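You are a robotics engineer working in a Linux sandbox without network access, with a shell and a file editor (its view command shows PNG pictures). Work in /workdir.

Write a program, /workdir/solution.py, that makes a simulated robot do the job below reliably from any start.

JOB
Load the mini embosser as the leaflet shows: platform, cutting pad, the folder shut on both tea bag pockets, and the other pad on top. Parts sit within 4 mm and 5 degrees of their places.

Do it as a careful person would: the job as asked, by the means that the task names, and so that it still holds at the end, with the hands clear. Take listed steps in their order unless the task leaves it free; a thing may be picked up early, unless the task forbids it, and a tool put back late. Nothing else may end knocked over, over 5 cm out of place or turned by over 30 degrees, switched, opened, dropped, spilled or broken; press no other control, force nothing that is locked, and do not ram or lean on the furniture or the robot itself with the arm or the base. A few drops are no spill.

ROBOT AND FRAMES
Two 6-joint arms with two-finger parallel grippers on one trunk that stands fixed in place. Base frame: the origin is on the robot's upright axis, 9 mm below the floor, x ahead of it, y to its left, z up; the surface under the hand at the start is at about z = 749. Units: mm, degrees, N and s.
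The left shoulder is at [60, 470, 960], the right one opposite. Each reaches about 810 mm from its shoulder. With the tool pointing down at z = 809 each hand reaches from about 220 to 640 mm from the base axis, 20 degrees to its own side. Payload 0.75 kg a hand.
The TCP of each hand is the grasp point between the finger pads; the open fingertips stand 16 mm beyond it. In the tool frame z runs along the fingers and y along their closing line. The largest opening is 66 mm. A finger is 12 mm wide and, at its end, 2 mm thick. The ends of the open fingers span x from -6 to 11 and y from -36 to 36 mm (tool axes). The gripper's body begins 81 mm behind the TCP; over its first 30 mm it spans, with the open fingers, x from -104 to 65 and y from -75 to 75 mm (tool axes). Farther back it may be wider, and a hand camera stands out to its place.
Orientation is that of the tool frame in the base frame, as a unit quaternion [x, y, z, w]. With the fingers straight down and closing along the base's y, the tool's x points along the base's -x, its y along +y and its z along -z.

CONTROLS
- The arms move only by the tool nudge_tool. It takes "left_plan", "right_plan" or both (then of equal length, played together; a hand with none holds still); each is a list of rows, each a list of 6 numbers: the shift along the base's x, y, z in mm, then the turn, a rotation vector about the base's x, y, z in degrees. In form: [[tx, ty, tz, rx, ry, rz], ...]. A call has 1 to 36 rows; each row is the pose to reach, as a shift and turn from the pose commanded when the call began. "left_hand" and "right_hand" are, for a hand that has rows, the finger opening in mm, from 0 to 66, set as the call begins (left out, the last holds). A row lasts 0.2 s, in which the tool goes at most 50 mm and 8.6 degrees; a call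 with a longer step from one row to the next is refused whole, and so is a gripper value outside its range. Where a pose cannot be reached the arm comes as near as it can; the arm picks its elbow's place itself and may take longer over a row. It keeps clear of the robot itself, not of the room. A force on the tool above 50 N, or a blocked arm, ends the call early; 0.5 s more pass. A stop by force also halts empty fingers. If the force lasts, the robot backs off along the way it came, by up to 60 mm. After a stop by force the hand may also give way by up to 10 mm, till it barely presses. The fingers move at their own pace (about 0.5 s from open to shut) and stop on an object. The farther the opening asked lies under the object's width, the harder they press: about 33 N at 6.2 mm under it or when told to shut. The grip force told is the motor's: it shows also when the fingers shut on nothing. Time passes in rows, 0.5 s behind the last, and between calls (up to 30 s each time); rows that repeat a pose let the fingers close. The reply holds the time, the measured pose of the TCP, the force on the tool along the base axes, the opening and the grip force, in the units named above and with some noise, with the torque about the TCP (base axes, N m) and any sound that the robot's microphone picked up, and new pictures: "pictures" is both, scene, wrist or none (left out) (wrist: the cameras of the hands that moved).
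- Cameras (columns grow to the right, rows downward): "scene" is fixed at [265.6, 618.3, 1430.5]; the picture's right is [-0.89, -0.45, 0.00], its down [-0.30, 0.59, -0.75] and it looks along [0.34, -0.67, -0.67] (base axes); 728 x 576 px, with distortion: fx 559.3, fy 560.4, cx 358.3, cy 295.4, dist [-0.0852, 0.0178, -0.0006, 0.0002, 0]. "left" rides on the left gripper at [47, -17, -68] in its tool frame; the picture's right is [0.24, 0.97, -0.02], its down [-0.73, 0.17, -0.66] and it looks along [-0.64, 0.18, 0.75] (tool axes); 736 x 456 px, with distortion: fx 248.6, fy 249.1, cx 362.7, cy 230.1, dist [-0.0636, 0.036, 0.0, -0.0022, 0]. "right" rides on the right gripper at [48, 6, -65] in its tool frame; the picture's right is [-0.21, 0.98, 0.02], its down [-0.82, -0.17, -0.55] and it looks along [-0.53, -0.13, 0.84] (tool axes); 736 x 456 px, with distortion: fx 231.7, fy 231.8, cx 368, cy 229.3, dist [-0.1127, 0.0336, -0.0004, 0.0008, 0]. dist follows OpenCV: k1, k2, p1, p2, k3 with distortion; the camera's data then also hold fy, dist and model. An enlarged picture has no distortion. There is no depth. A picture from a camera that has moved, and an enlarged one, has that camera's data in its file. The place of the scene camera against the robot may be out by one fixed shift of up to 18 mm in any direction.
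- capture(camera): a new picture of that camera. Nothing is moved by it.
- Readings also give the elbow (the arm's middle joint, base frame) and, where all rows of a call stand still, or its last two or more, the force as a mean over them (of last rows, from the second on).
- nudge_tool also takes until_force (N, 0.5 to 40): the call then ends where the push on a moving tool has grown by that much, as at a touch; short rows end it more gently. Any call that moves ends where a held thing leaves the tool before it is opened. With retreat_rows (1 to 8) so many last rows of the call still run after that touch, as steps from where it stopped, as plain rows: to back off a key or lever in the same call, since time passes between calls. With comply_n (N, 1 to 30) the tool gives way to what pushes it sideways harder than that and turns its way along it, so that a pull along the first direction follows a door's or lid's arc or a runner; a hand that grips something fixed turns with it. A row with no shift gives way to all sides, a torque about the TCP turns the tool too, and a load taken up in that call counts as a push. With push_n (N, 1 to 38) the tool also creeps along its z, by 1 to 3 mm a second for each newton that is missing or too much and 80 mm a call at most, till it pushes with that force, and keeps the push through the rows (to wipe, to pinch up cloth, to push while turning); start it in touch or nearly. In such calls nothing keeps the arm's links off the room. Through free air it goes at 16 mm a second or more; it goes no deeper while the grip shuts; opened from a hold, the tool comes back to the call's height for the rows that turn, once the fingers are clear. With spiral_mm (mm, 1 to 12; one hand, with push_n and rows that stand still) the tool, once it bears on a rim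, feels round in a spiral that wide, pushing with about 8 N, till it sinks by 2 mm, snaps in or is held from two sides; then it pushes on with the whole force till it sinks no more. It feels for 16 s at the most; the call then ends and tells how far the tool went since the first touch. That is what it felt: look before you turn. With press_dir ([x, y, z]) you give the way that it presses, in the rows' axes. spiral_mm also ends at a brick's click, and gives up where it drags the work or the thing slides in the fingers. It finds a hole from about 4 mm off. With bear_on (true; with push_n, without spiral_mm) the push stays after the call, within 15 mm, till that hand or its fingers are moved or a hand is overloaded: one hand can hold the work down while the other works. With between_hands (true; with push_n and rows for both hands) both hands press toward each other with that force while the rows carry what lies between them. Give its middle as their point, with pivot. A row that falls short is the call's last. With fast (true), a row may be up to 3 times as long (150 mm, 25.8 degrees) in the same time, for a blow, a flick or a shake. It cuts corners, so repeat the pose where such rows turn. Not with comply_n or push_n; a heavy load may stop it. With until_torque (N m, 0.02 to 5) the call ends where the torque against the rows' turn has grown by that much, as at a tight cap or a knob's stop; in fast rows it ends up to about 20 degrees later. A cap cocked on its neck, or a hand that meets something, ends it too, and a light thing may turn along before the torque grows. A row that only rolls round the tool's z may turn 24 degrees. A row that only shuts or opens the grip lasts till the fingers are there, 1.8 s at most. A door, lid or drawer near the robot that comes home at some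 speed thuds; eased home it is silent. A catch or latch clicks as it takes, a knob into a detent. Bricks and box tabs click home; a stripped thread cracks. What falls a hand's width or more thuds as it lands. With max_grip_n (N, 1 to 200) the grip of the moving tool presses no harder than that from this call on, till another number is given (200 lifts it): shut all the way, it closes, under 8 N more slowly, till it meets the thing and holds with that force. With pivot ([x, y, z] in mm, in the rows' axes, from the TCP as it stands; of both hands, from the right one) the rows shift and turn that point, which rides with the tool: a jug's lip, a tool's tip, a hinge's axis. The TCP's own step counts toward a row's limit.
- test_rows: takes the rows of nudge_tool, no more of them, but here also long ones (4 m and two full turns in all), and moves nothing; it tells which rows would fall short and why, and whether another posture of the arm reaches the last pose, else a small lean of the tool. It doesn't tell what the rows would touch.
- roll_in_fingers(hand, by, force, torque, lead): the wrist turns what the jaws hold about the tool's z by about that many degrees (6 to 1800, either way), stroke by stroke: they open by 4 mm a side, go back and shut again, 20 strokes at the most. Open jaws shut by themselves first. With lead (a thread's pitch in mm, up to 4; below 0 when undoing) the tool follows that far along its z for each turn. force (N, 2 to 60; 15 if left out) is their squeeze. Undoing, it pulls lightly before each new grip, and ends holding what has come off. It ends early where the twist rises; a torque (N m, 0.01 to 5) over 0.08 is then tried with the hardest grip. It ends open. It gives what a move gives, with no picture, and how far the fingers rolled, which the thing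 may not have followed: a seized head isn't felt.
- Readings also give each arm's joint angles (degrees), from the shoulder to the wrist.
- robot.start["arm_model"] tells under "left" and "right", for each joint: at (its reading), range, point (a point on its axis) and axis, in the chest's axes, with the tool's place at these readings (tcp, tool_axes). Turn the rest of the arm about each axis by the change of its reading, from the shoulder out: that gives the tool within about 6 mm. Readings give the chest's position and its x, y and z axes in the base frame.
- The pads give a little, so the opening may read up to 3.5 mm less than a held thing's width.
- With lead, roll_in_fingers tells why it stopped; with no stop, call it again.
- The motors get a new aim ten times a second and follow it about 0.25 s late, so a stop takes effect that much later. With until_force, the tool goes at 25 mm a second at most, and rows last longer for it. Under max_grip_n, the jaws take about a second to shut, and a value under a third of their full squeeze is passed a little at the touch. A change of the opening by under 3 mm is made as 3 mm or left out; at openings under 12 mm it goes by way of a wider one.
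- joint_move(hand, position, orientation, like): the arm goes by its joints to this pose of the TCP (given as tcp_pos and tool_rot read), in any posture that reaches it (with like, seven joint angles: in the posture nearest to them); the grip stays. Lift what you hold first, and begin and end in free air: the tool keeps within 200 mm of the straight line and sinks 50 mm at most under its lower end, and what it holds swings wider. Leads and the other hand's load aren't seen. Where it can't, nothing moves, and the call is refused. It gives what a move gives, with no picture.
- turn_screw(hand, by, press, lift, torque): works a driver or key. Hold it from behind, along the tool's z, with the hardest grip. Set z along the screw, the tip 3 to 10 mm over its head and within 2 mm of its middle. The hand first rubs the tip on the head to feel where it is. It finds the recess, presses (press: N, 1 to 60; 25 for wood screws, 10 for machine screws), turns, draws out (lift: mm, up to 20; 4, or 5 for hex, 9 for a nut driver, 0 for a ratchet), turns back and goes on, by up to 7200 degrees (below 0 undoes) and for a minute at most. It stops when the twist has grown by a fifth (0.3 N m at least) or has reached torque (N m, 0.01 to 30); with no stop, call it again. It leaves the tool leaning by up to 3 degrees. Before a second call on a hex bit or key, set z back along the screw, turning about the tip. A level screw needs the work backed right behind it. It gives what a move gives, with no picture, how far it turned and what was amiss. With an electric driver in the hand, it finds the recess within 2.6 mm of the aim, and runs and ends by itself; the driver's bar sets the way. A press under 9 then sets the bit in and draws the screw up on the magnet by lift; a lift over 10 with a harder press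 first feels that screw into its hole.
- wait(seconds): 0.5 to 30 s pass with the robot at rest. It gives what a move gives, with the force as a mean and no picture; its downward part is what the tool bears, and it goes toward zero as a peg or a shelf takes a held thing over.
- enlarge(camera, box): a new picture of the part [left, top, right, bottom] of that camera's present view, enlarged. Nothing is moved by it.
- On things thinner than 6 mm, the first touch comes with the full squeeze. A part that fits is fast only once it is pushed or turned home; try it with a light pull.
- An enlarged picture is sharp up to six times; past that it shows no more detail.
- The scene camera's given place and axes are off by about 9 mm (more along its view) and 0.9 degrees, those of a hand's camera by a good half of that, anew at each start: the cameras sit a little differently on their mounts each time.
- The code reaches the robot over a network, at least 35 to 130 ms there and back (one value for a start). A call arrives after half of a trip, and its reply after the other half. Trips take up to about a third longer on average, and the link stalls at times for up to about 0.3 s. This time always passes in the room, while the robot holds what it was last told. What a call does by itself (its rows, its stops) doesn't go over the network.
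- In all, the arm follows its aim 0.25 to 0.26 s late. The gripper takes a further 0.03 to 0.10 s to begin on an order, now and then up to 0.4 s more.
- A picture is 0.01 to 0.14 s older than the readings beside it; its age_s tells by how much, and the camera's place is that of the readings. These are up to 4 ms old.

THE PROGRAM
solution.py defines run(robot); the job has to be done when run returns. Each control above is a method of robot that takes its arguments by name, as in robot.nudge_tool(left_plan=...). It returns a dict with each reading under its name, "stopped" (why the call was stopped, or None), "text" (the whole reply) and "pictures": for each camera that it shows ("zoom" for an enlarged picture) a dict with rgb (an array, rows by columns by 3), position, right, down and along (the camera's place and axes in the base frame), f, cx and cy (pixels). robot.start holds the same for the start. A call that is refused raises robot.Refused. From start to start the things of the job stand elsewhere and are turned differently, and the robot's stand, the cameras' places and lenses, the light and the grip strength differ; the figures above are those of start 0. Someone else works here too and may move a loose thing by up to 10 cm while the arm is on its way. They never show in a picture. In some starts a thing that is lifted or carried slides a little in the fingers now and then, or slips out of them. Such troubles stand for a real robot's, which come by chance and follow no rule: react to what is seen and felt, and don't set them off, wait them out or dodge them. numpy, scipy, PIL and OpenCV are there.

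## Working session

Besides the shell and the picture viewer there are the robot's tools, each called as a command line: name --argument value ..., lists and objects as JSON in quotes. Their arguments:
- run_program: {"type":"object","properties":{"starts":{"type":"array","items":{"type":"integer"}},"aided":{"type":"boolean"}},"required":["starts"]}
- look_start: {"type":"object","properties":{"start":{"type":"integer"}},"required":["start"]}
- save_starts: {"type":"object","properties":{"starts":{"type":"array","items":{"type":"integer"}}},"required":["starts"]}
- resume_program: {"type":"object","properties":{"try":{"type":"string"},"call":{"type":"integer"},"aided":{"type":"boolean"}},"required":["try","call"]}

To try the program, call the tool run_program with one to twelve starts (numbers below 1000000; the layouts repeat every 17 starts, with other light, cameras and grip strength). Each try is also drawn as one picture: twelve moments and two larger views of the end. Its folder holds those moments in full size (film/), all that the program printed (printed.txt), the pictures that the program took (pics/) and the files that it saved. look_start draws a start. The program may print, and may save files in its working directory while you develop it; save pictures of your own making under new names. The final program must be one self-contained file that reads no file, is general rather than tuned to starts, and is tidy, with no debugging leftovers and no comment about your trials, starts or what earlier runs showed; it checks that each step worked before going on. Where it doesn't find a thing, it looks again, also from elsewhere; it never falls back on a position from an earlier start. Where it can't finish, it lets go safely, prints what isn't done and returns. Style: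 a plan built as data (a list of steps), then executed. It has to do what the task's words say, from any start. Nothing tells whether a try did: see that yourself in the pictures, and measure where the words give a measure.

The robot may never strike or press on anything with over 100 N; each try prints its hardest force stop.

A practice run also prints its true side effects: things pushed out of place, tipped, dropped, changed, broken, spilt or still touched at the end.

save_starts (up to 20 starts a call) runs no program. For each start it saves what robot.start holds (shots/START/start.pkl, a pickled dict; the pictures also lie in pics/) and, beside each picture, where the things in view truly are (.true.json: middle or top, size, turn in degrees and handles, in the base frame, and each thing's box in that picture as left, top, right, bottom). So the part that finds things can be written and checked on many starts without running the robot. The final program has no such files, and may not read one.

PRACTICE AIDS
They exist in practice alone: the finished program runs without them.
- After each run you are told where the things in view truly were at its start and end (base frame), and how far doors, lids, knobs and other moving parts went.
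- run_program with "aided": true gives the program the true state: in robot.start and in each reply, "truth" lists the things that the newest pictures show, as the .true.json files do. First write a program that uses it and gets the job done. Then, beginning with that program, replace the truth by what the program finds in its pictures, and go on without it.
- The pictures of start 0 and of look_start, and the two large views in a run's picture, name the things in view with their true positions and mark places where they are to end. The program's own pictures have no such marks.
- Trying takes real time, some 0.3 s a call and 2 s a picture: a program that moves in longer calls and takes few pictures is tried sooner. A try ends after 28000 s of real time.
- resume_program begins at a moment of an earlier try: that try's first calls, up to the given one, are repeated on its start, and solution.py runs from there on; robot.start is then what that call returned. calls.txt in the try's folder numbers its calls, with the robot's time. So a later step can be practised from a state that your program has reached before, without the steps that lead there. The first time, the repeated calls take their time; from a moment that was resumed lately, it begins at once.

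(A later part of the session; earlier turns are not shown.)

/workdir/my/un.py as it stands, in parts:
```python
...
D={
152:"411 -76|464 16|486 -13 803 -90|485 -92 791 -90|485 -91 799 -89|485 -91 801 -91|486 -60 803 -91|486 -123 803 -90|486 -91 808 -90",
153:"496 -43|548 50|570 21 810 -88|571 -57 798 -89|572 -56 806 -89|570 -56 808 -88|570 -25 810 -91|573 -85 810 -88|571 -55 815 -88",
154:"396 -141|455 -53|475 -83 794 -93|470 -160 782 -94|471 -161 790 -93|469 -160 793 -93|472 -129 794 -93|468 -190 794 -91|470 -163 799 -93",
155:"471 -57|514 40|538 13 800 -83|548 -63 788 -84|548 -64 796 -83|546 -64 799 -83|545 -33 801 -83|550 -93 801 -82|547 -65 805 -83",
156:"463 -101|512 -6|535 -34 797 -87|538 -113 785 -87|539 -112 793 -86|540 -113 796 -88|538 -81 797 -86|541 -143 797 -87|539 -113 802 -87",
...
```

run_program --starts '[182,183,184,185,186,187]' --aided false

```text
start 182: the program ran to its end; ended at 575 s after 262 calls; force stops 0; side effects: none; picture: runs/113_start182/film.png
truly, at the start (base frame, mm): mini platform middle [595.0, -225.0, 763.0], turned 81.0 degrees; mini cutting pad middle [506.0, -286.0, 768.0], turned -86.0 degrees; mini embossing folder middle [349.0, 158.0, 769.0], turned -85.0 degrees; small tea bag pocket middle [368.0, -1.0, 767.0], turned -80.0 degrees; small tea bag pocket middle [378.0, -116.0, 767.0], turned -88.0 degrees; mini cutting pad middle [403.0, -294.0, 768.0], turned -84.0 degrees; mini folder flap middle [405.0, 162.0, 769.0], turned to 180.0 degrees (shut 0.0, open 180.0); mini crank middle [530.0, 29.0, 822.0], turned to -0.0 degrees (shut 0.0, open 360.0); grey project board middle [484.0, -67.0, 756.0], turned -85.0 degrees; mini embosser middle [554.0, 2.0, 805.0], turned -85.0 degrees
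truly, at the end (base frame, mm): mini platform middle [560.0, -76.0, 793.0], turned -85.0 degrees; mini cutting pad middle [560.0, -75.0, 801.0], turned -84.0 degrees; mini embossing folder middle [559.0, -75.0, 804.0], turned -86.0 degrees; small tea bag pocket middle [562.0, -107.0, 806.0], turned -84.0 degrees; small tea bag pocket middle [557.0, -45.0, 806.0], turned -85.0 degrees; mini cutting pad middle [560.0, -75.0, 810.0], turned -85.0 degrees; mini folder flap middle [559.0, -75.0, 807.0], turned to -0.0 degrees (shut 0.0, open 180.0); grey project board middle [484.0, -67.0, 756.0], turned -85.0 degrees; mini crank middle [530.0, 29.0, 822.0], turned to -0.2 degrees (shut 0.0, open 360.0); mini embosser middle [554.0, 2.0, 805.0], turned -85.0 degrees; leaflet middle [787.0, -2.0, 877.0], turned -80.0 degrees
truly, parts that move: mini folder flap turns from 0 (shut) to 180 (open) degrees: 180 at the start, -0 to 180 on the way, -0 at the end; mini crank turns from 0 (shut) to 360 (open) degrees: -0 at the start, -0.2 to -0 on the way, -0.2 at the end; mini roller turns from 0 (shut) to 360 (open) degrees: -0 at the start, -0.2 to -0 on the way, -0.2 at the end
the platform on the embosser's bed: the right arm did not get there: stopped in row 13 (right hand): the held thing left the tool; the commanded pose is now the measured one
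a cutting pad on the platform: the fingers do not hold the cutting pad

start 183: the program ran to its end; ended at 478 s after 214 calls; force stops 0; side effects: none; picture: runs/113_start183/film.png
truly, at the start (base frame, mm): mini platform middle [576.0, -267.0, 762.0], turned 83.0 degrees; mini cutting pad middle [485.0, -269.0, 767.0], turned -94.0 degrees; mini embossing folder middle [390.0, 195.0, 769.0], turned -102.0 degrees; small tea bag pocket middle [390.0, 32.0, 766.0], turned -88.0 degrees; small tea bag pocket middle [383.0, -83.0, 766.0], turned -96.0 degrees; mini cutting pad middle [382.0, -263.0, 767.0], turned -92.0 degrees; mini folder flap middle [446.0, 183.0, 769.0], turned to 180.0 degrees (shut 0.0, open 180.0); mini crank middle [554.0, 39.0, 822.0], turned to -0.0 degrees (shut 0.0, open 360.0); grey project board middle [495.0, -49.0, 755.0], turned -93.0 degrees; mini embosser middle [573.0, 9.0, 804.0], turned -93.0 degrees; mini roller middle [575.0, 31.0, 775.0], turned to -0.0 degrees (shut 0.0, open 360.0)
truly, at the end (base frame, mm): mini platform middle [569.0, -69.0, 792.0], turned -93.0 degrees; mini cutting pad middle [569.0, -69.0, 809.0], turned -93.0 degrees; mini embossing folder middle [569.0, -69.0, 803.0], turned -94.0 degrees; small tea bag pocket middle [570.0, -38.0, 805.0], turned -94.0 degrees; small tea bag pocket middle [566.0, -101.0, 805.0], turned -93.0 degrees; mini cutting pad middle [569.0, -68.0, 800.0], turned -93.0 degrees; mini folder flap middle [569.0, -69.0, 807.0], turned to -0.0 degrees (shut 0.0, open 180.0); grey project board middle [495.0, -49.0, 755.0], turned -93.0 degrees; mini crank middle [554.0, 39.0, 822.0], turned to -0.2 degrees (shut 0.0, open 360.0); mini embosser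 middle [573.0, 9.0, 804.0], turned -93.0 degrees; mini roller middle [575.0, 31.0, 775.0], turned to -0.2 degrees (shut 0.0, open 360.0); leaflet middle [771.0, -26.0, 876.0], turned -96.0 degrees
truly, parts that move: mini folder flap turns from 0 (shut) to 180 (open) degrees: 180 at the start, -0 to 180 on the way, -0 at the end; mini crank turns from 0 (shut) to 360 (open) degrees: -0 at the start, -0.2 to -0 on the way, -0.2 at the end; mini roller turns from 0 (shut) to 360 (open) degrees: -0 at the start, -0.2 to -0 on the way, -0.2 at the end

start 184: the program ran to its end; ended at 548 s after 223 calls; force stops 0; side effects: none; picture: runs/113_start184/film.png
truly, at the start (base frame, mm): mini platform middle [557.0, -350.0, 751.0], turned 80.0 degrees; mini cutting pad middle [452.0, -316.0, 756.0], turned -97.0 degrees; mini embossing folder middle [378.0, 143.0, 757.0], turned 99.0 degrees; small tea bag pocket middle [370.0, -11.0, 755.0], turned -91.0 degrees; small tea bag pocket middle [358.0, -126.0, 755.0], turned -99.0 degrees; mini cutting pad middle [350.0, -306.0, 756.0], turned -95.0 degrees; mini folder flap middle [322.0, 134.0, 757.0], turned to 180.0 degrees (shut 0.0, open 180.0); mini crank middle [535.0, -11.0, 810.0], turned to -0.0 degrees (shut 0.0, open 360.0); mini embosser middle [553.0, -43.0, 793.0], turned -96.0 degrees; grey project board middle [472.0, -97.0, 744.0], turned -96.0 degrees
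truly, at the end (base frame, mm): mini platform middle [545.0, -119.0, 781.0], turned -96.0 degrees; mini cutting pad middle [545.0, -121.0, 789.0], turned -96.0 degrees; mini embossing folder middle [546.0, -119.0, 792.0], turned -96.0 degrees; small tea bag pocket middle [549.0, -90.0, 793.0], turned -95.0 degrees; small tea bag pocket middle [541.0, -150.0, 793.0], turned -95.0 degrees; mini cutting pad middle [545.0, -121.0, 798.0], turned -96.0 degrees; mini folder flap middle [546.0, -119.0, 795.0], turned to -0.0 degrees (shut 0.0, open 180.0); grey project board middle [472.0, -97.0, 744.0], turned -96.0 degrees; mini crank middle [535.0, -11.0, 810.0], turned to -0.2 degrees (shut 0.0, open 360.0); mini embosser middle [553.0, -42.0, 793.0], turned -96.0 degrees; mini roller middle [555.0, -20.0, 763.0], turned to -0.2 degrees (shut 0.0, open 360.0); leaflet middle [757.0, -172.0, 865.0], turned -98.0 degrees
truly, parts that move: mini folder flap turns from 0 (shut) to 180 (open) degrees: 180 at the start, -0 to 180 on the way, -0 at the end; mini crank turns from 0 (shut) to 360 (open) degrees: -0 at the start, -0.2 to -0 on the way, -0.2 at the end; mini roller turns from 0 (shut) to 360 (open) degrees: -0 at the start, -0.2 to -0 on the way, -0.2 at the end

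start 185: the program ran to its end; ended at 640 s after 279 calls; force stops 0; side effects: none; picture: runs/113_start185/film.png
truly, at the start (base frame, mm): mini platform middle [622.0, -311.0, 757.0], turned -168.0 degrees; mini cutting pad middle [475.0, -256.0, 762.0], turned -90.0 degrees; mini embossing folder middle [348.0, 195.0, 763.0], turned 106.0 degrees; small tea bag pocket middle [358.0, 37.0, 761.0], turned -84.0 degrees; small tea bag pocket middle [360.0, -78.0, 761.0], turned -92.0 degrees; mini cutting pad middle [372.0, -258.0, 762.0], turned -88.0 degrees; grey project board middle [469.0, -36.0, 750.0], turned -89.0 degrees; mini folder flap middle [293.0, 179.0, 763.0], turned to 180.0 degrees (shut 0.0, open 180.0); mini crank middle [522.0, 56.0, 816.0], turned to -0.0 degrees (shut 0.0, open 360.0); mini embosser middle [543.0, 27.0, 799.0], turned -89.0 degrees; mini roller middle [543.0, 50.0, 769.0], turned to -0.0 degrees (shut 0.0, open 360.0); leaflet middle [773.0, -15.0, 871.0], turned -81.0 degrees
truly, at the end (base frame, mm): mini platform middle [544.0, -51.0, 787.0], turned -89.0 degrees; mini cutting pad middle [544.0, -50.0, 795.0], turned -89.0 degrees; mini embossing folder middle [543.0, -49.0, 798.0], turned -90.0 degrees; small tea bag pocket middle [541.0, -19.0, 800.0], turned -88.0 degrees; small tea bag pocket middle [543.0, -81.0, 800.0], turned -88.0 degrees; mini cutting pad middle [545.0, -50.0, 804.0], turned -89.0 degrees; mini folder flap middle [543.0, -49.0, 801.0], turned to -0.0 degrees (shut 0.0, open 180.0); grey project board middle [469.0, -36.0, 750.0], turned -89.0 degrees; mini crank middle [522.0, 56.0, 816.0], turned to -0.4 degrees (shut 0.0, open 360.0); mini embosser middle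 [543.0, 27.0, 799.0], turned -89.0 degrees; leaflet middle [773.0, -15.0, 871.0], turned -81.0 degrees
truly, parts that move: mini folder flap turns from 0 (shut) to 180 (open) degrees: 180 at the start, -0 to 180 on the way, -0 at the end; mini crank turns from 0 (shut) to 360 (open) degrees: -0 at the start, -0.4 to -0 on the way, -0.4 at the end; mini roller turns from 0 (shut) to 360 (open) degrees: -0 at the start, -0.4 to -0 on the way, -0.4 at the end

start 186: the program ran to its end; ended at 585 s after 251 calls; force stops 0; side effects: none; picture: runs/113_start186/film.png
truly, at the start (base frame, mm): mini platform middle [385.0, -124.0, 761.0], turned 94.0 degrees; mini cutting pad middle [414.0, -296.0, 765.0], turned -91.0 degrees; mini embossing folder middle [298.0, 160.0, 767.0], turned -93.0 degrees; small tea bag pocket middle [301.0, -1.0, 764.0], turned -85.0 degrees; small tea bag pocket middle [301.0, -116.0, 764.0], turned -93.0 degrees; mini cutting pad middle [311.0, -296.0, 765.0], turned -89.0 degrees; mini crank middle [464.0, 16.0, 820.0], turned to -0.0 degrees (shut 0.0, open 360.0); mini folder flap middle [355.0, 157.0, 767.0], turned to 180.0 degrees (shut 0.0, open 180.0); mini embosser middle [486.0, -13.0, 803.0], turned -90.0 degrees; mini roller middle [486.0, 9.0, 773.0], turned to -0.0 degrees (shut 0.0, open 360.0); grey project board middle [411.0, -76.0, 754.0], turned -90.0 degrees; leaflet middle [701.0, -3.0, 874.0], turned -87.0 degrees
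truly, at the end (base frame, mm): mini platform middle [485.0, -92.0, 791.0], turned -90.0 degrees; mini cutting pad middle [486.0, -90.0, 799.0], turned -90.0 degrees; mini embossing folder middle [484.0, -90.0, 801.0], turned -89.0 degrees; small tea bag pocket middle [485.0, -62.0, 803.0], turned -92.0 degrees; small tea bag pocket middle [485.0, -124.0, 803.0], turned -91.0 degrees; mini cutting pad middle [486.0, -92.0, 808.0], turned -90.0 degrees; mini folder flap middle [484.0, -90.0, 805.0], turned to -0.0 degrees (shut 0.0, open 180.0); grey project board middle [411.0, -76.0, 754.0], turned -90.0 degrees; mini crank middle [464.0, 16.0, 820.0], turned to -0.2 degrees (shut 0.0, open 360.0); mini embosser middle [486.0, -13.0, 803.0], turned -90.0 degrees; leaflet middle [701.0, -3.0, 874.0], turned -87.0 degrees
truly, parts that move: mini crank turns from 0 (shut) to 360 (open) degrees: -0 at the start, -0.2 to -0 on the way, -0.2 at the end; mini folder flap turns from 0 (shut) to 180 (open) degrees: 180 at the start, -0 to 180 on the way, -0 at the end; mini roller turns from 0 (shut) to 360 (open) degrees: -0 at the start, -0.2 to -0 on the way, -0.2 at the end
a cutting pad on the platform: the right arm did not get there: stopped in row 6 (right hand): the held thing left the tool; the commanded pose is now the measured one
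the other pad on top: the cutting pad is no longer where it was

start 187: the program ran to its end; ended at 551 s after 251 calls; force stops 0; side effects: none; picture: runs/113_start187/film.png
truly, at the start (base frame, mm): mini platform middle [604.0, -328.0, 768.0], turned 96.0 degrees; mini cutting pad middle [505.0, -263.0, 772.0], turned -89.0 degrees; mini embossing folder middle [374.0, 189.0, 774.0], turned 93.0 degrees; small tea bag pocket middle [384.0, 29.0, 771.0], turned -83.0 degrees; small tea bag pocket middle [387.0, -86.0, 771.0], turned -91.0 degrees; mini cutting pad middle [402.0, -266.0, 772.0], turned -88.0 degrees; mini folder flap middle [317.0, 185.0, 774.0], turned to 180.0 degrees (shut 0.0, open 180.0); mini crank middle [548.0, 50.0, 827.0], turned to -0.0 degrees (shut 0.0, open 360.0); mini embosser middle [570.0, 21.0, 810.0], turned -88.0 degrees; mini roller middle [569.0, 44.0, 780.0], turned to -0.0 degrees (shut 0.0, open 360.0); grey project board middle [496.0, -43.0, 761.0], turned -88.0 degrees
truly, at the end (base frame, mm): mini platform middle [572.0, -57.0, 798.0], turned -89.0 degrees; mini cutting pad middle [572.0, -56.0, 806.0], turned -89.0 degrees; mini embossing folder middle [572.0, -56.0, 808.0], turned -88.0 degrees; small tea bag pocket middle [573.0, -86.0, 810.0], turned -91.0 degrees; small tea bag pocket middle [570.0, -23.0, 810.0], turned -86.0 degrees; mini cutting pad middle [572.0, -55.0, 815.0], turned -89.0 degrees; mini folder flap middle [572.0, -56.0, 812.0], turned to -0.0 degrees (shut 0.0, open 180.0); grey project board middle [496.0, -43.0, 761.0], turned -88.0 degrees; mini crank middle [548.0, 50.0, 827.0], turned to -0.3 degrees (shut 0.0, open 360.0); mini embosser middle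 [570.0, 21.0, 810.0], turned -88.0 degrees; mini roller middle [569.0, 44.0, 780.0], turned to -0.3 degrees (shut 0.0, open 360.0)
truly, parts that move: mini folder flap turns from 0 (shut) to 180 (open) degrees: 180 at the start, -0 to 180 on the way, -0 at the end; mini crank turns from 0 (shut) to 360 (open) degrees: -0 at the start, -0.3 to -0 on the way, -0.3 at the end; mini roller turns from 0 (shut) to 360 (open) degrees: -0 at the start, -0.3 to -0 on the way, -0.3 at the end
```

```bash
cd /workdir && head -c 2500 my/un.py; echo ......; tail -n 45 my/un.py; echo ......; tail -n 12 my/un2.py
```

```text
import numpy as np,sys
# start: board, crank, embosser(x,y,z,yaw), then platform, pad, folder, pocket, pocket, pad (x,y,z,yaw)
D={
152:"411 -76|464 16|486 -13 803 -90|485 -92 791 -90|485 -91 799 -89|485 -91 801 -91|486 -60 803 -91|486 -123 803 -90|486 -91 808 -90",
153:"496 -43|548 50|570 21 810 -88|571 -57 798 -89|572 -56 806 -89|570 -56 808 -88|570 -25 810 -91|573 -85 810 -88|571 -55 815 -88",
154:"396 -141|455 -53|475 -83 794 -93|470 -160 782 -94|471 -161 790 -93|469 -160 793 -93|472 -129 794 -93|468 -190 794 -91|470 -163 799 -93",
155:"471 -57|514 40|538 13 800 -83|548 -63 788 -84|548 -64 796 -83|546 -64 799 -83|545 -33 801 -83|550 -93 801 -82|547 -65 805 -83",
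156:"463 -101|512 -6|535 -34 797 -87|538 -113 785 -87|539 -112 793 -86|540 -113 796 -88|538 -81 797 -86|541 -143 797 -87|539 -113 802 -87",
157:"463 -100|515 -7|537 -35 803 -89|539 -113 791 -89|539 -112 799 -89|539 -112 802 -90|540 -142 803 -91|540 -81 803 -91|538 -113 808 -88",
158:"368 -97|425 -7|445 -37 792 -92|442 -114 780 -91|442 -114 788 -92|442 -114 790 -92|444 -82 792 -90|442 -145 792 -91|442 -114 797 -92",
159:"437 -174|501 -88|518 -120 800 -96|511 -196 788 -96|510 -197 805 -96|510 -197 799 -96|514 -163 800 -94|507 -225 800 -97|511 -197 796 -96",
160:"485 -88|543 2|563 -28 800 -92|559 -107 788 -92|559 -107 796 -92|560 -105 799 -93|559 -135 801 -91|561 -74 801 -92|560 -106 805 -92",
161:"495 -82|546 11|568 -18 805 -88|572 -95 792 -88|571 -94 801 -87|568 -97 803 -88|573 -126 805 -91|569 -65 805 -86|570 -96 809 -88",
162:"425 -119|488 -33|506 -64 803 -96|498 -141 790 -96|498 -141 807 -96|498 -141 801 -98|503 -107 803 -93|494 -170 803 -94|498 -142 799 -96",
197:"503 -13|550 83|573 56 800 -86|579 -23 788 -85|579 -22 805 -86|578 -21 799 -85|574 11 801 -84|580 -52 801 -84|580 -21 796 -86",
164:"460 -131|519 -42|538 -73 794 -93|532 -151 782 -93|534 -150 799 -93|534 -151 793 -94|535 -119 795 -92|532 -183 795 -92|534 -151 790 -93",
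}
exec(open('my/un2.py').read()) if __import__('os').path.exists('my/un2.py') else 0
for s,t in list(D.items())[int(sys.argv[1]) if len(sys.argv)>1 else 0:]:
    b,c,e,*P=[np.array(x.split(),float) for x in t.split('|')]
    a=np.radians(e[3]); R=np.array([[np.cos(a),-np.sin(a)],[np.sin(a),np.cos(a)]])
    rel=[np.r_[(p[:2]-e[:2])@R-(77.5,0),p[2]-e[2],(p[3]-e[3]+180)%360-180] for p in P]
    pads=sorted([rel[1],rel[5]],key=lambda r:r[2]); po=sorted(rel[3:5],key=lambda r:r[0]); po[0][0]+=31.4; po[1][0]-=31.4
    L=[rel[0],pads[0],rel[2],*po,pads[1]]
    print(s,' '.join......
import numpy as np,sys
# start: board, crank, embosser(x,y,z,yaw), then platform, pad, folder, pocket, pocket, pad (x,y,z,yaw)
D={
152:"411 -76|464 16|486 -13 803 -90|485 -92 791 -90|485 -91 799 -89|485 -91 801 -91|486 -60 803 -91|486 -123 803 -90|486 -91 808 -90",
153:"496 -43|548 50|570 21 810 -88|571 -57 798 -89|572 -56 806 -89|570 -56 808 -88|570 -25 810 -91|573 -85 810 -88|571 -55 815 -88",
154:"396 -141|455 -53|475 -83 794 -93|470 -160 782 -94|471 -161 790 -93|469 -160 793 -93|472 -129 794 -93|468 -190 794 -91|470 -163 799 -93",
155:"471 -57|514 40|538 13 800 -83|548 -63 788 -84|548 -64 796 -83|546 -64 799 -83|545 -33 801 -83|550 -93 801 -82|547 -65 805 -83",
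156:"463 -101|512 -6|535 -34 797 -87|538 -113 785 -87|539 -112 793 -86|540 -113 796 -88|538 -81 797 -86|541 -143 797 -87|539 -113 802 -87",
157:"463 -100|515 -7|537 -35 803 -89|539 -113 791 -89|539 -112 799 -89|539 -112 802 -90|540 -142 803 -91|540 -81 803 -91|538 -113 808 -88",
158:"368 -97|425 -7|445 -37 792 -92|442 -114 780 -91|442 -114 788 -92|442 -114 790 -92|444 -82 792 -90|442 -145 792 -91|442 -114 797 -92",
159:"437 -174|501 -88|518 -120 800 -96|511 -196 788 -96|510 -197 805 -96|510 -197 799 -96|514 -163 800 -94|507 -225 800 -97|511 -197 796 -96",
160:"485 -88|543 2|563 -28 800 -92|559 -107 788 -92|559 -107 796 -92|560 -105 799 -93|559 -135 801 -91|561 -74 801 -92|560 -106 805 -92",
161:"495 -82|546 11|568 -18 805 -88|572 -95 792 -88|571 -94 801 -87|568 -97 803 -88|573 -126 805 -91|569 -65 805 -86|570 -96 809 -88",
162:"425 -119|488 -33|506 -64 803 -96|498 -141 790 -96|498 -141 807 -96|498 -141 801 -98|503 -107 803 -93|494 -170 803 -94|498 -142 799 -96",
197:"503 -13|550 83|573 56 800 -86|579 -23 788 -85|579 -22 805 -86|578 -21 799 -85|574 11 801 -84|580 -52 801 -84|580 -21 796 -86",
164:"460 -131|519 -42|538 -73 794 -93|532 -151 782 -93|534 -150 799 -93|534 -151 793 -94|535 -119 795 -92|532 -183 795 -92|534 -151 790 -93",
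}
exec(open('my/un2.py').read()) if __import__('os').path.exists('my/un2.py') else 0
for s,t in list(D.items())[int(sys.argv[1]) if len(sys.argv)>1 else 0:]:
    b,c,e,*P=[np.array(x.split(),float) for x in t.split('|')]
    a=np.radians(e[3]); R=np.array([[np.cos(a),-np.sin(a)],[np.sin(a),np.cos(a)]])
    rel=[np.r_[(p[:2]-e[:2])@R-(77.5,0),p[2]-e[2],(p[3]-e[3]+180)%360-180] for p in P]
    pads=sorted([rel[1],rel[5]],key=lambda r:r[2]); po=sorted(rel[3:5],key=lambda r:r[0]); po[0][0]+=31.4; po[1][0]-=31.4
    L=[rel[0],pads[0],rel[2],*po,pads[1]]
    print(s,' '.join(f"{n}({r[0]:.1f} {r[1]:.1f} {r[3]:.0f})" for n,r in zip('pla pad fol in out top'.split(),L)),'z',[int(r[2]) for r in L],'worst %.1f mm %.0f deg'%(max(np.hypot(*r[:2]) for r in L),max(abs(r[3]) for r in L)))
......
173:"463 -101|512 -6|535 -34 797 -87|539 -112 785 -87|539 -111 802 -86|539 -113 796 -87|538 -81 797 -86|543 -145 797 -87|539 -112 793 -86",
})
D.update({
174:"463 -97|515 -4|537 -33 803 -89|539 -111 791 -89|539 -111 799 -89|538 -110 802 -89|538 -78 803 -87|537 -141 803 -88|537 -111 808 -89",
175:"368 -97|425 -7|445 -37 792 -92|442 -114 780 -92|442 -114 788 -91|441 -111 790 -93|440 -150 792 -90|446 -86 792 -87|442 -115 797 -91",
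176:"437 -174|501 -88|518 -120 800 -96|510 -197 788 -96|510 -196 796 -96|510 -197 799 -97|506 -229 800 -94|512 -166 800 -97|510 -197 805 -96",
177:"485 -88|543 2|563 -28 800 -92|559 -107 788 -92|559 -106 805 -92|560 -106 799 -92|558 -135 801 -92|562 -73 801 -91|559 -108 796 -93",
178:"495 -82|546 11|568 -17 805 -88|571 -95 792 -88|571 -95 801 -88|569 -95 803 -87|573 -126 805 -87|570 -62 805 -89|570 -95 809 -88",
179:"425 -119|488 -33|506 -64 803 -96|499 -141 790 -96|498 -142 799 -96|500 -142 801 -96|496 -174 803 -95|502 -110 803 -99|498 -141 807 -95",
214:"505 -13|551 83|574 56 800 -85|582 -23 788 -85|583 -23 796 -85|581 -22 799 -85|578 10 801 -86|584 -54 801 -88|578 -22 805 -85",
181:"460 -131|519 -42|538 -73 794 -93|535 -151 782 -93|535 -152 790 -93|532 -149 793 -94|531 -182 795 -92|534 -120 795 -94|534 -152 799 -94",
})
```

```bash
cd /workdir && cat >> my/un2.py <<'E'
D.update({
182:"484 -67|530 29|554 2 805 -85|560 -76 793 -85|560 -75 801 -84|559 -75 804 -86|562 -107 806 -84|557 -45 806 -85|560 -75 810 -85",
183:"495 -49|554 39|573 9 804 -93|569 -69 792 -93|569 -69 809 -93|569 -69 803 -94|570 -38 805 -94|566 -101 805 -93|569 -68 800 -93",
184:"472 -97|535 -11|553 -42 793 -96|545 -119 781 -96|545 -121 789 -96|546 -119 792 -96|549 -90 793 -95|541 -150 793 -95|545 -121 798 -96",
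185:"469 -36|522 56|543 27 799 -89|544 -51 787 -89|544 -50 795 -89|543 -49 798 -90|541 -19 800 -88|543 -81 800 -88|545 -50 804 -89",
186:"411 -76|464 16|486 -13 803 -90|485 -92 791 -90|486 -90 799 -90|484 -90 801 -89|485 -62 803 -92|485 -124 803 -91|486 -92 808 -90",
187:"496 -43|548 50|570 21 810 -88|572 -57 798 -89|572 -56 806 -89|572 -56 808 -88|573 -86 810 -91|570 -23 810 -86|572 -55 815 -89",
})
E
python3 my/un.py 13; cmp solution.py bak/final106.py && echo SAME; sed -n 1,8p solution.py; tail -n 70 solution.py
```

```text
165 pla(-0.3 -0.7 0) pad(0.7 -0.8 0) fol(-1.2 0.3 -1) in(1.2 0.9 1) out(0.6 1.5 -1) top(-1.3 -0.6 0) z [-12, -4, -1, 1, 1, 5] worst 1.6 mm 1 deg
166 pla(0.6 0.1 0) pad(1.5 1.1 0) fol(-0.3 -1.0 -1) in(1.9 0.5 -2) out(1.3 -0.2 -1) top(-0.4 1.0 0) z [-12, -4, -1, 1, 1, 5] worst 2.0 mm 2 deg
167 pla(-0.1 0.1 0) pad(2.9 0.4 0) fol(-1.1 -0.0 -3) in(2.1 1.0 -1) out(2.7 -0.3 -2) top(-0.1 0.1 0) z [-12, -4, -1, 0, 0, 5] worst 2.9 mm 3 deg
168 pla(-1.5 -0.3 0) pad(1.5 -1.4 -1) fol(-1.5 -1.3 0) in(-0.1 1.2 -3) out(1.1 -0.9 1) top(0.5 0.6 0) z [-12, -4, -1, 1, 1, 5] worst 2.0 mm 3 deg
169 pla(-0.5 -0.0 0) pad(-0.5 -0.0 0) fol(0.5 -1.0 1) in(-0.1 1.0 1) out(2.1 -0.0 1) top(-1.5 -0.0 0) z [-12, -4, -2, 0, 0, 5] worst 2.1 mm 1 deg
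170 pla(-0.5 -0.7 0) pad(-0.5 -0.7 0) fol(-1.5 -1.7 -2) in(-2.1 0.5 -1) out(-0.9 -1.8 0) top(-1.5 -0.7 0) z [-12, -4, -2, 0, 0, 5] worst 2.2 mm 2 deg
171 pla(0.7 -1.9 0) pad(-0.3 -2.0 0) fol(-0.3 -2.0 -1) in(-0.0 -0.6 1) out(-0.6 -3.3 0) top(-0.4 0.0 0) z [-12, -4, -1, 0, 0, 5] worst 3.4 mm 1 deg
172 pla(1.0 -0.6 -1) pad(1.0 -0.6 0) fol(-2.0 -0.2 -2) in(-0.6 1.5 -1) out(-1.2 -1.1 1) top(2.0 -0.7 0) z [-12, -4, -1, 1, 1, 5] worst 2.1 mm 2 deg
173 pla(0.6 -0.1 0) pad(0.6 -0.1 1) fol(1.6 -0.1 0) in(1.0 0.5 1) out(2.4 2.2 0) top(-0.4 -0.0 1) z [-12, -4, -1, 0, 0, 5] worst 3.2 mm 1 deg
174 pla(0.5 0.6 0) pad(0.5 0.6 0) fol(-0.5 -0.3 0) in(-1.1 0.2 2) out(-0.9 -1.9 1) top(0.5 -1.4 0) z [-12, -4, -1, 0, 0, 5] worst 2.1 mm 2 deg
175 pla(-0.4 -0.3 0) pad(-0.4 -0.3 1) fol(-3.4 -1.4 -1) in(2.8 2.7 5) out(4.2 -1.1 2) top(0.6 -0.3 1) z [-12, -4, -2, 0, 0, 5] worst 4.3 mm 5 deg
176 pla(-0.1 0.1 0) pad(-1.1 -0.0 0) fol(-0.1 0.1 -1) in(0.3 -1.2 -1) out(0.8 -0.5 2) top(-0.1 0.1 0) z [-12, -4, -1, 0, 0, 5] worst 1.2 mm 2 deg
177 pla(1.6 -1.2 0) pad(2.6 -1.2 -1) fol(0.6 -0.3 0) in(-1.1 0.6 1) out(-1.8 -1.3 0) top(0.6 -1.3 0) z [-12, -4, -1, 1, 1, 5] worst 2.9 mm 1 deg
178 pla(0.6 0.3 0) pad(0.6 0.3 0) fol(0.5 -1.7 1) in(-1.1 0.4 -1) out(0.2 1.2 1) top(0.5 -0.7 0) z [-13, -4, -2, 0, 0, 4] worst 1.8 mm 1 deg
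179 pla(-0.2 1.1 0) pad(0.9 0.2 0) fol(0.7 2.2 0) in(0.1 0.8 -3) out(1.5 1.6 1) top(-0.1 0.1 1) z [-13, -4, -2, 0, 0, 4] worst 2.3 mm 3 deg
214 pla(1.9 1.1 0) pad(2.0 2.1 0) fol(0.8 0.2 0) in(0.1 -0.0 -1) out(1.6 0.4 -3) top(0.6 -2.8 0) z [-12, -4, -1, 1, 1, 5] worst 2.9 mm 3 deg
181 pla(0.6 1.1 0) pad(1.5 1.1 0) fol(-1.3 -2.0 -1) in(1.0 -1.5 -1) out(0.3 -1.3 1) top(1.6 0.1 -1) z [-12, -4, -1, 1, 1, 5] worst 2.4 mm 1 deg
182 pla(0.7 -0.8 0) pad(-0.3 -0.7 1) fol(-0.4 -1.7 -1) in(1.0 -1.1 0) out(0.4 -1.5 1) top(-0.3 -0.7 0) z [-12, -4, -1, 1, 1, 5] worst 1.8 mm 1 deg
183 pla(0.6 0.1 0) pad(-0.4 0.0 0) fol(0.6 0.1 -1) in(1.0 -0.5 -1) out(1.3 -1.2 0) top(0.6 0.1 0) z [-12, -4, -1, 1, 1, 5] worst 1.8 mm 1 deg
184 pla(-0.1 0.1 0) pad(1.9 0.3 0) fol(-0.2 1.1 0) in(2.1 1.0 1) out(-0.2 -0.6 1) top(1.9 0.3 0) z [-12, -4, -1, 0, 0, 5] worst 2.3 mm 1 deg
185 pla(0.5 -0.4 0) pad(-0.5 -0.3 0) fol(-1.5 -1.3 -1) in(-0.1 -2.8 1) out(-0.9 -1.9 1) top(-0.5 0.7 0) z [-12, -4, -1, 1, 1, 5] worst 2.8 mm 1 deg
186 pla(1.5 -1.0 0) pad(-0.5 -0.0 0) fol(-0.5 -2.0 1) in(2.9 -1.0 -2) out(2.1 -1.0 -1) top(1.5 -0.0 0) z [-12, -4, -2, 0, 0, 5] worst 3.1 mm 2 deg
187 pla(0.5 -0.7 -1) pad(-0.5 -0.7 -1) fol(-0.5 -0.7 0) in(-2.1 -1.5 2) out(-1.9 -0.7 -3) top(-1.5 -0.7 -1) z [-12, -4, -2, 0, 0, 5] worst 2.6 mm 3 deg
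SAME
"""Loads the mini embosser: platform, pad, open folder, two pockets, flap shut, top pad.

Lengths are in mm and angles in degrees. Poses are 4 x 4 matrices. The board frame has its
origin in the middle of the project board's top, u (x) along the embosser toward its infeed
end, v (y) away from the robot and z up. The hand cameras find their own pose in that frame
from the board's printed grid, which makes up for the arms' loose readings.
"""
from collections import defaultdict
            off = between(step.place, lying)[[0, 1, 5]] / step.leeway
            if max(norm(off[:2]), abs(off[2])) < 1 + .06 * mends:
                bench.note_laid(step.kind, lying)
                return
        elif searches > 1:
            break
    raise Trouble("it did not work in several attempts")


class Chore(NamedTuple):
    """A step that lays nothing and checks its own work; after a mishap it is begun once more."""
    what: str
    act: Callable

    def carry_out(self, bench):
        try:
            self.act(bench)
        except Trouble as trouble:
            print(f"{self.what}: {trouble}")
            bench.let_go()
            self.act(bench)


class Step(NamedTuple):
    """A step that builds up the stack."""
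    what: str
    kind: Kind
    place: np.ndarray       # of the part's top, in the embosser's frame
    act: Callable
    check: Callable         # gives the part's pose on the stack, or None
    mend: Callable          # takes it from there to its place
    leeway: tuple = (2.3, 2.3, 3.4)     # along and across in mm, and in degrees
    rolls: tuple = FROM_ABOVE      # from how far toward the robot the check may look

    def carry_out(self, bench):
        work_at(bench, self)


PLATFORM_PLACE = flat(STACK_U, BED_V, 43.7)
FOLDER_PLACE = flat(STACK_U, BED_V + .7, 48.7)
INNER_PLACE, POCKETS_PLACE, OUTER_PLACE = (flat(STACK_U + along, BED_V, 49.7) for along in (-31.4, 0, 31.4))
SHUT_PLACE = FOLDER_PLACE @ ON_THE_FLAP
PLAN = [
    Chore("a look round the board", Bench.survey),
    Chore("the folder made safe from tipping", steady_folder),
    Step("the platform on the embosser's bed", PLATFORM, PLATFORM_PLACE, lay, see_part, lay),
    Step("a cutting pad on the platform", PAD, flat(STACK_U, BED_V, 46.7), lay, see_layer, slide, (2.8, 3.6, 3.4)),
    Step("the open folder on the pad", FOLDER, FOLDER_PLACE, lay_folder, see_open_folder, slide, (3, 3.5, 6),
         PAST_THE_FLAP),
    Step("the inner pocket in the folder", POCKET, INNER_PLACE, lay, see_part, slide_pocket, (4.4, 4.4, 7)),
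    Step("the outer pocket in the folder", POCKET, OUTER_PLACE, lay, see_part, slide_pocket, (4.6, 4.6, 7)),
    Chore("the pockets straightened", straighten_pockets),
    Step("the folder shut", SHUT_FOLDER, SHUT_PLACE, shut_flap, see_shut_folder, slide, (7, 4.5, 5)),
    Step("the layers squared up", SHUT_FOLDER, SHUT_PLACE, square_up, see_shut_folder, slide, (7, 4.5, 5)),
    Chore("the pockets trimmed to their places", trim_folder),
    Step("the other pad on top", PAD, flat(STACK_U, BED_V, 55.7), lay, see_layer, slide, (2.9, 2.9, 3.4)),
]


def run(robot):
    bench, steps = Bench(robot), list(PLAN)
    try:
        while steps:
            steps[0].carry_out(bench)
            steps.pop(0)
    except Trouble as trouble:
        print(f"Stopped, as {trouble}. Not done: {'; '.join(step.what for step in steps)}.")
        bench.let_go()
    with suppress(Trouble):
        bench.park(bench.right)
```

View /workdir/runs/113_start182/film.png

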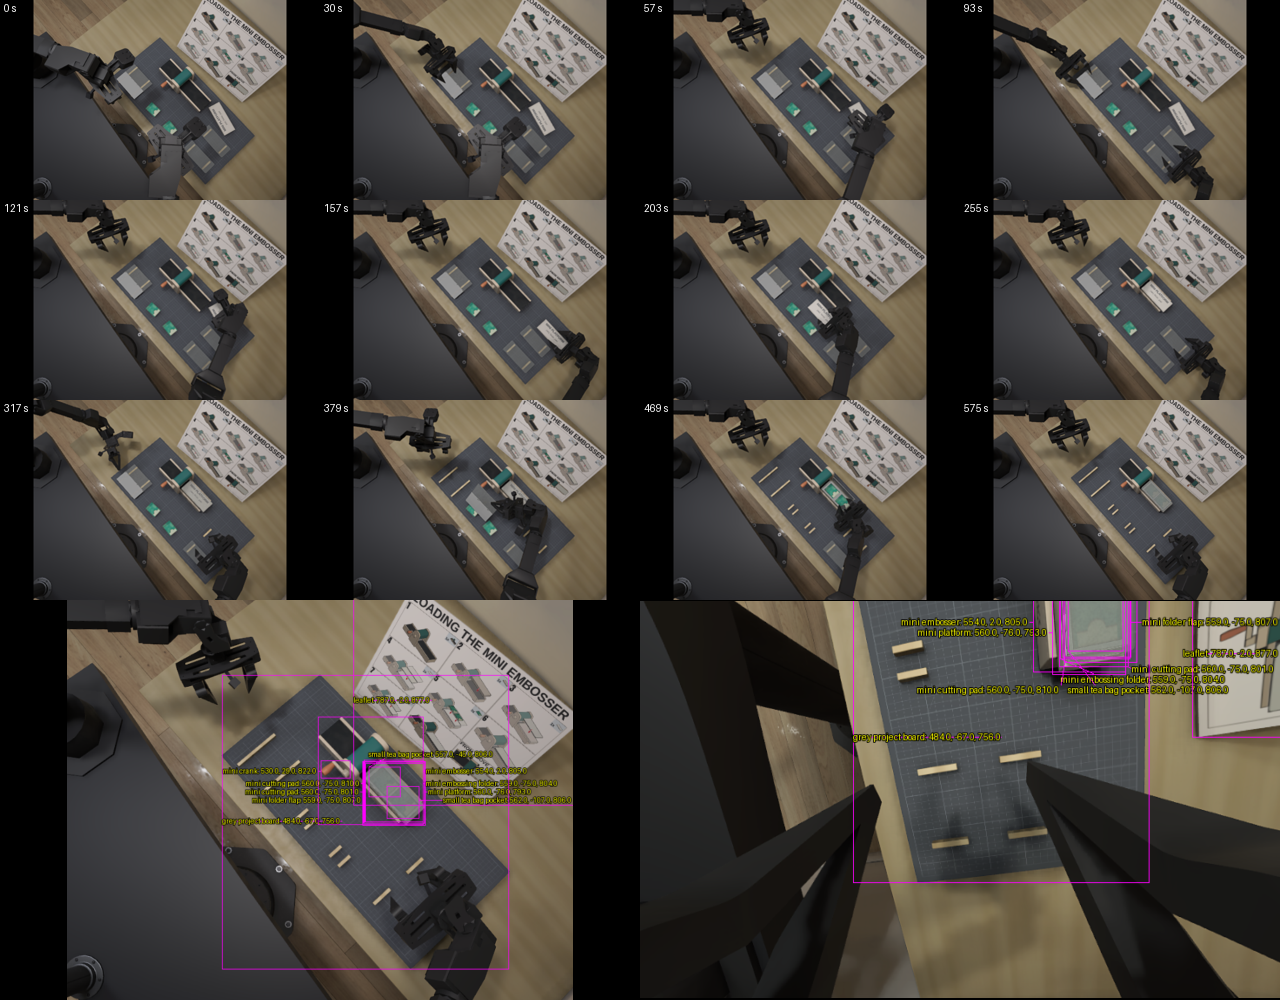

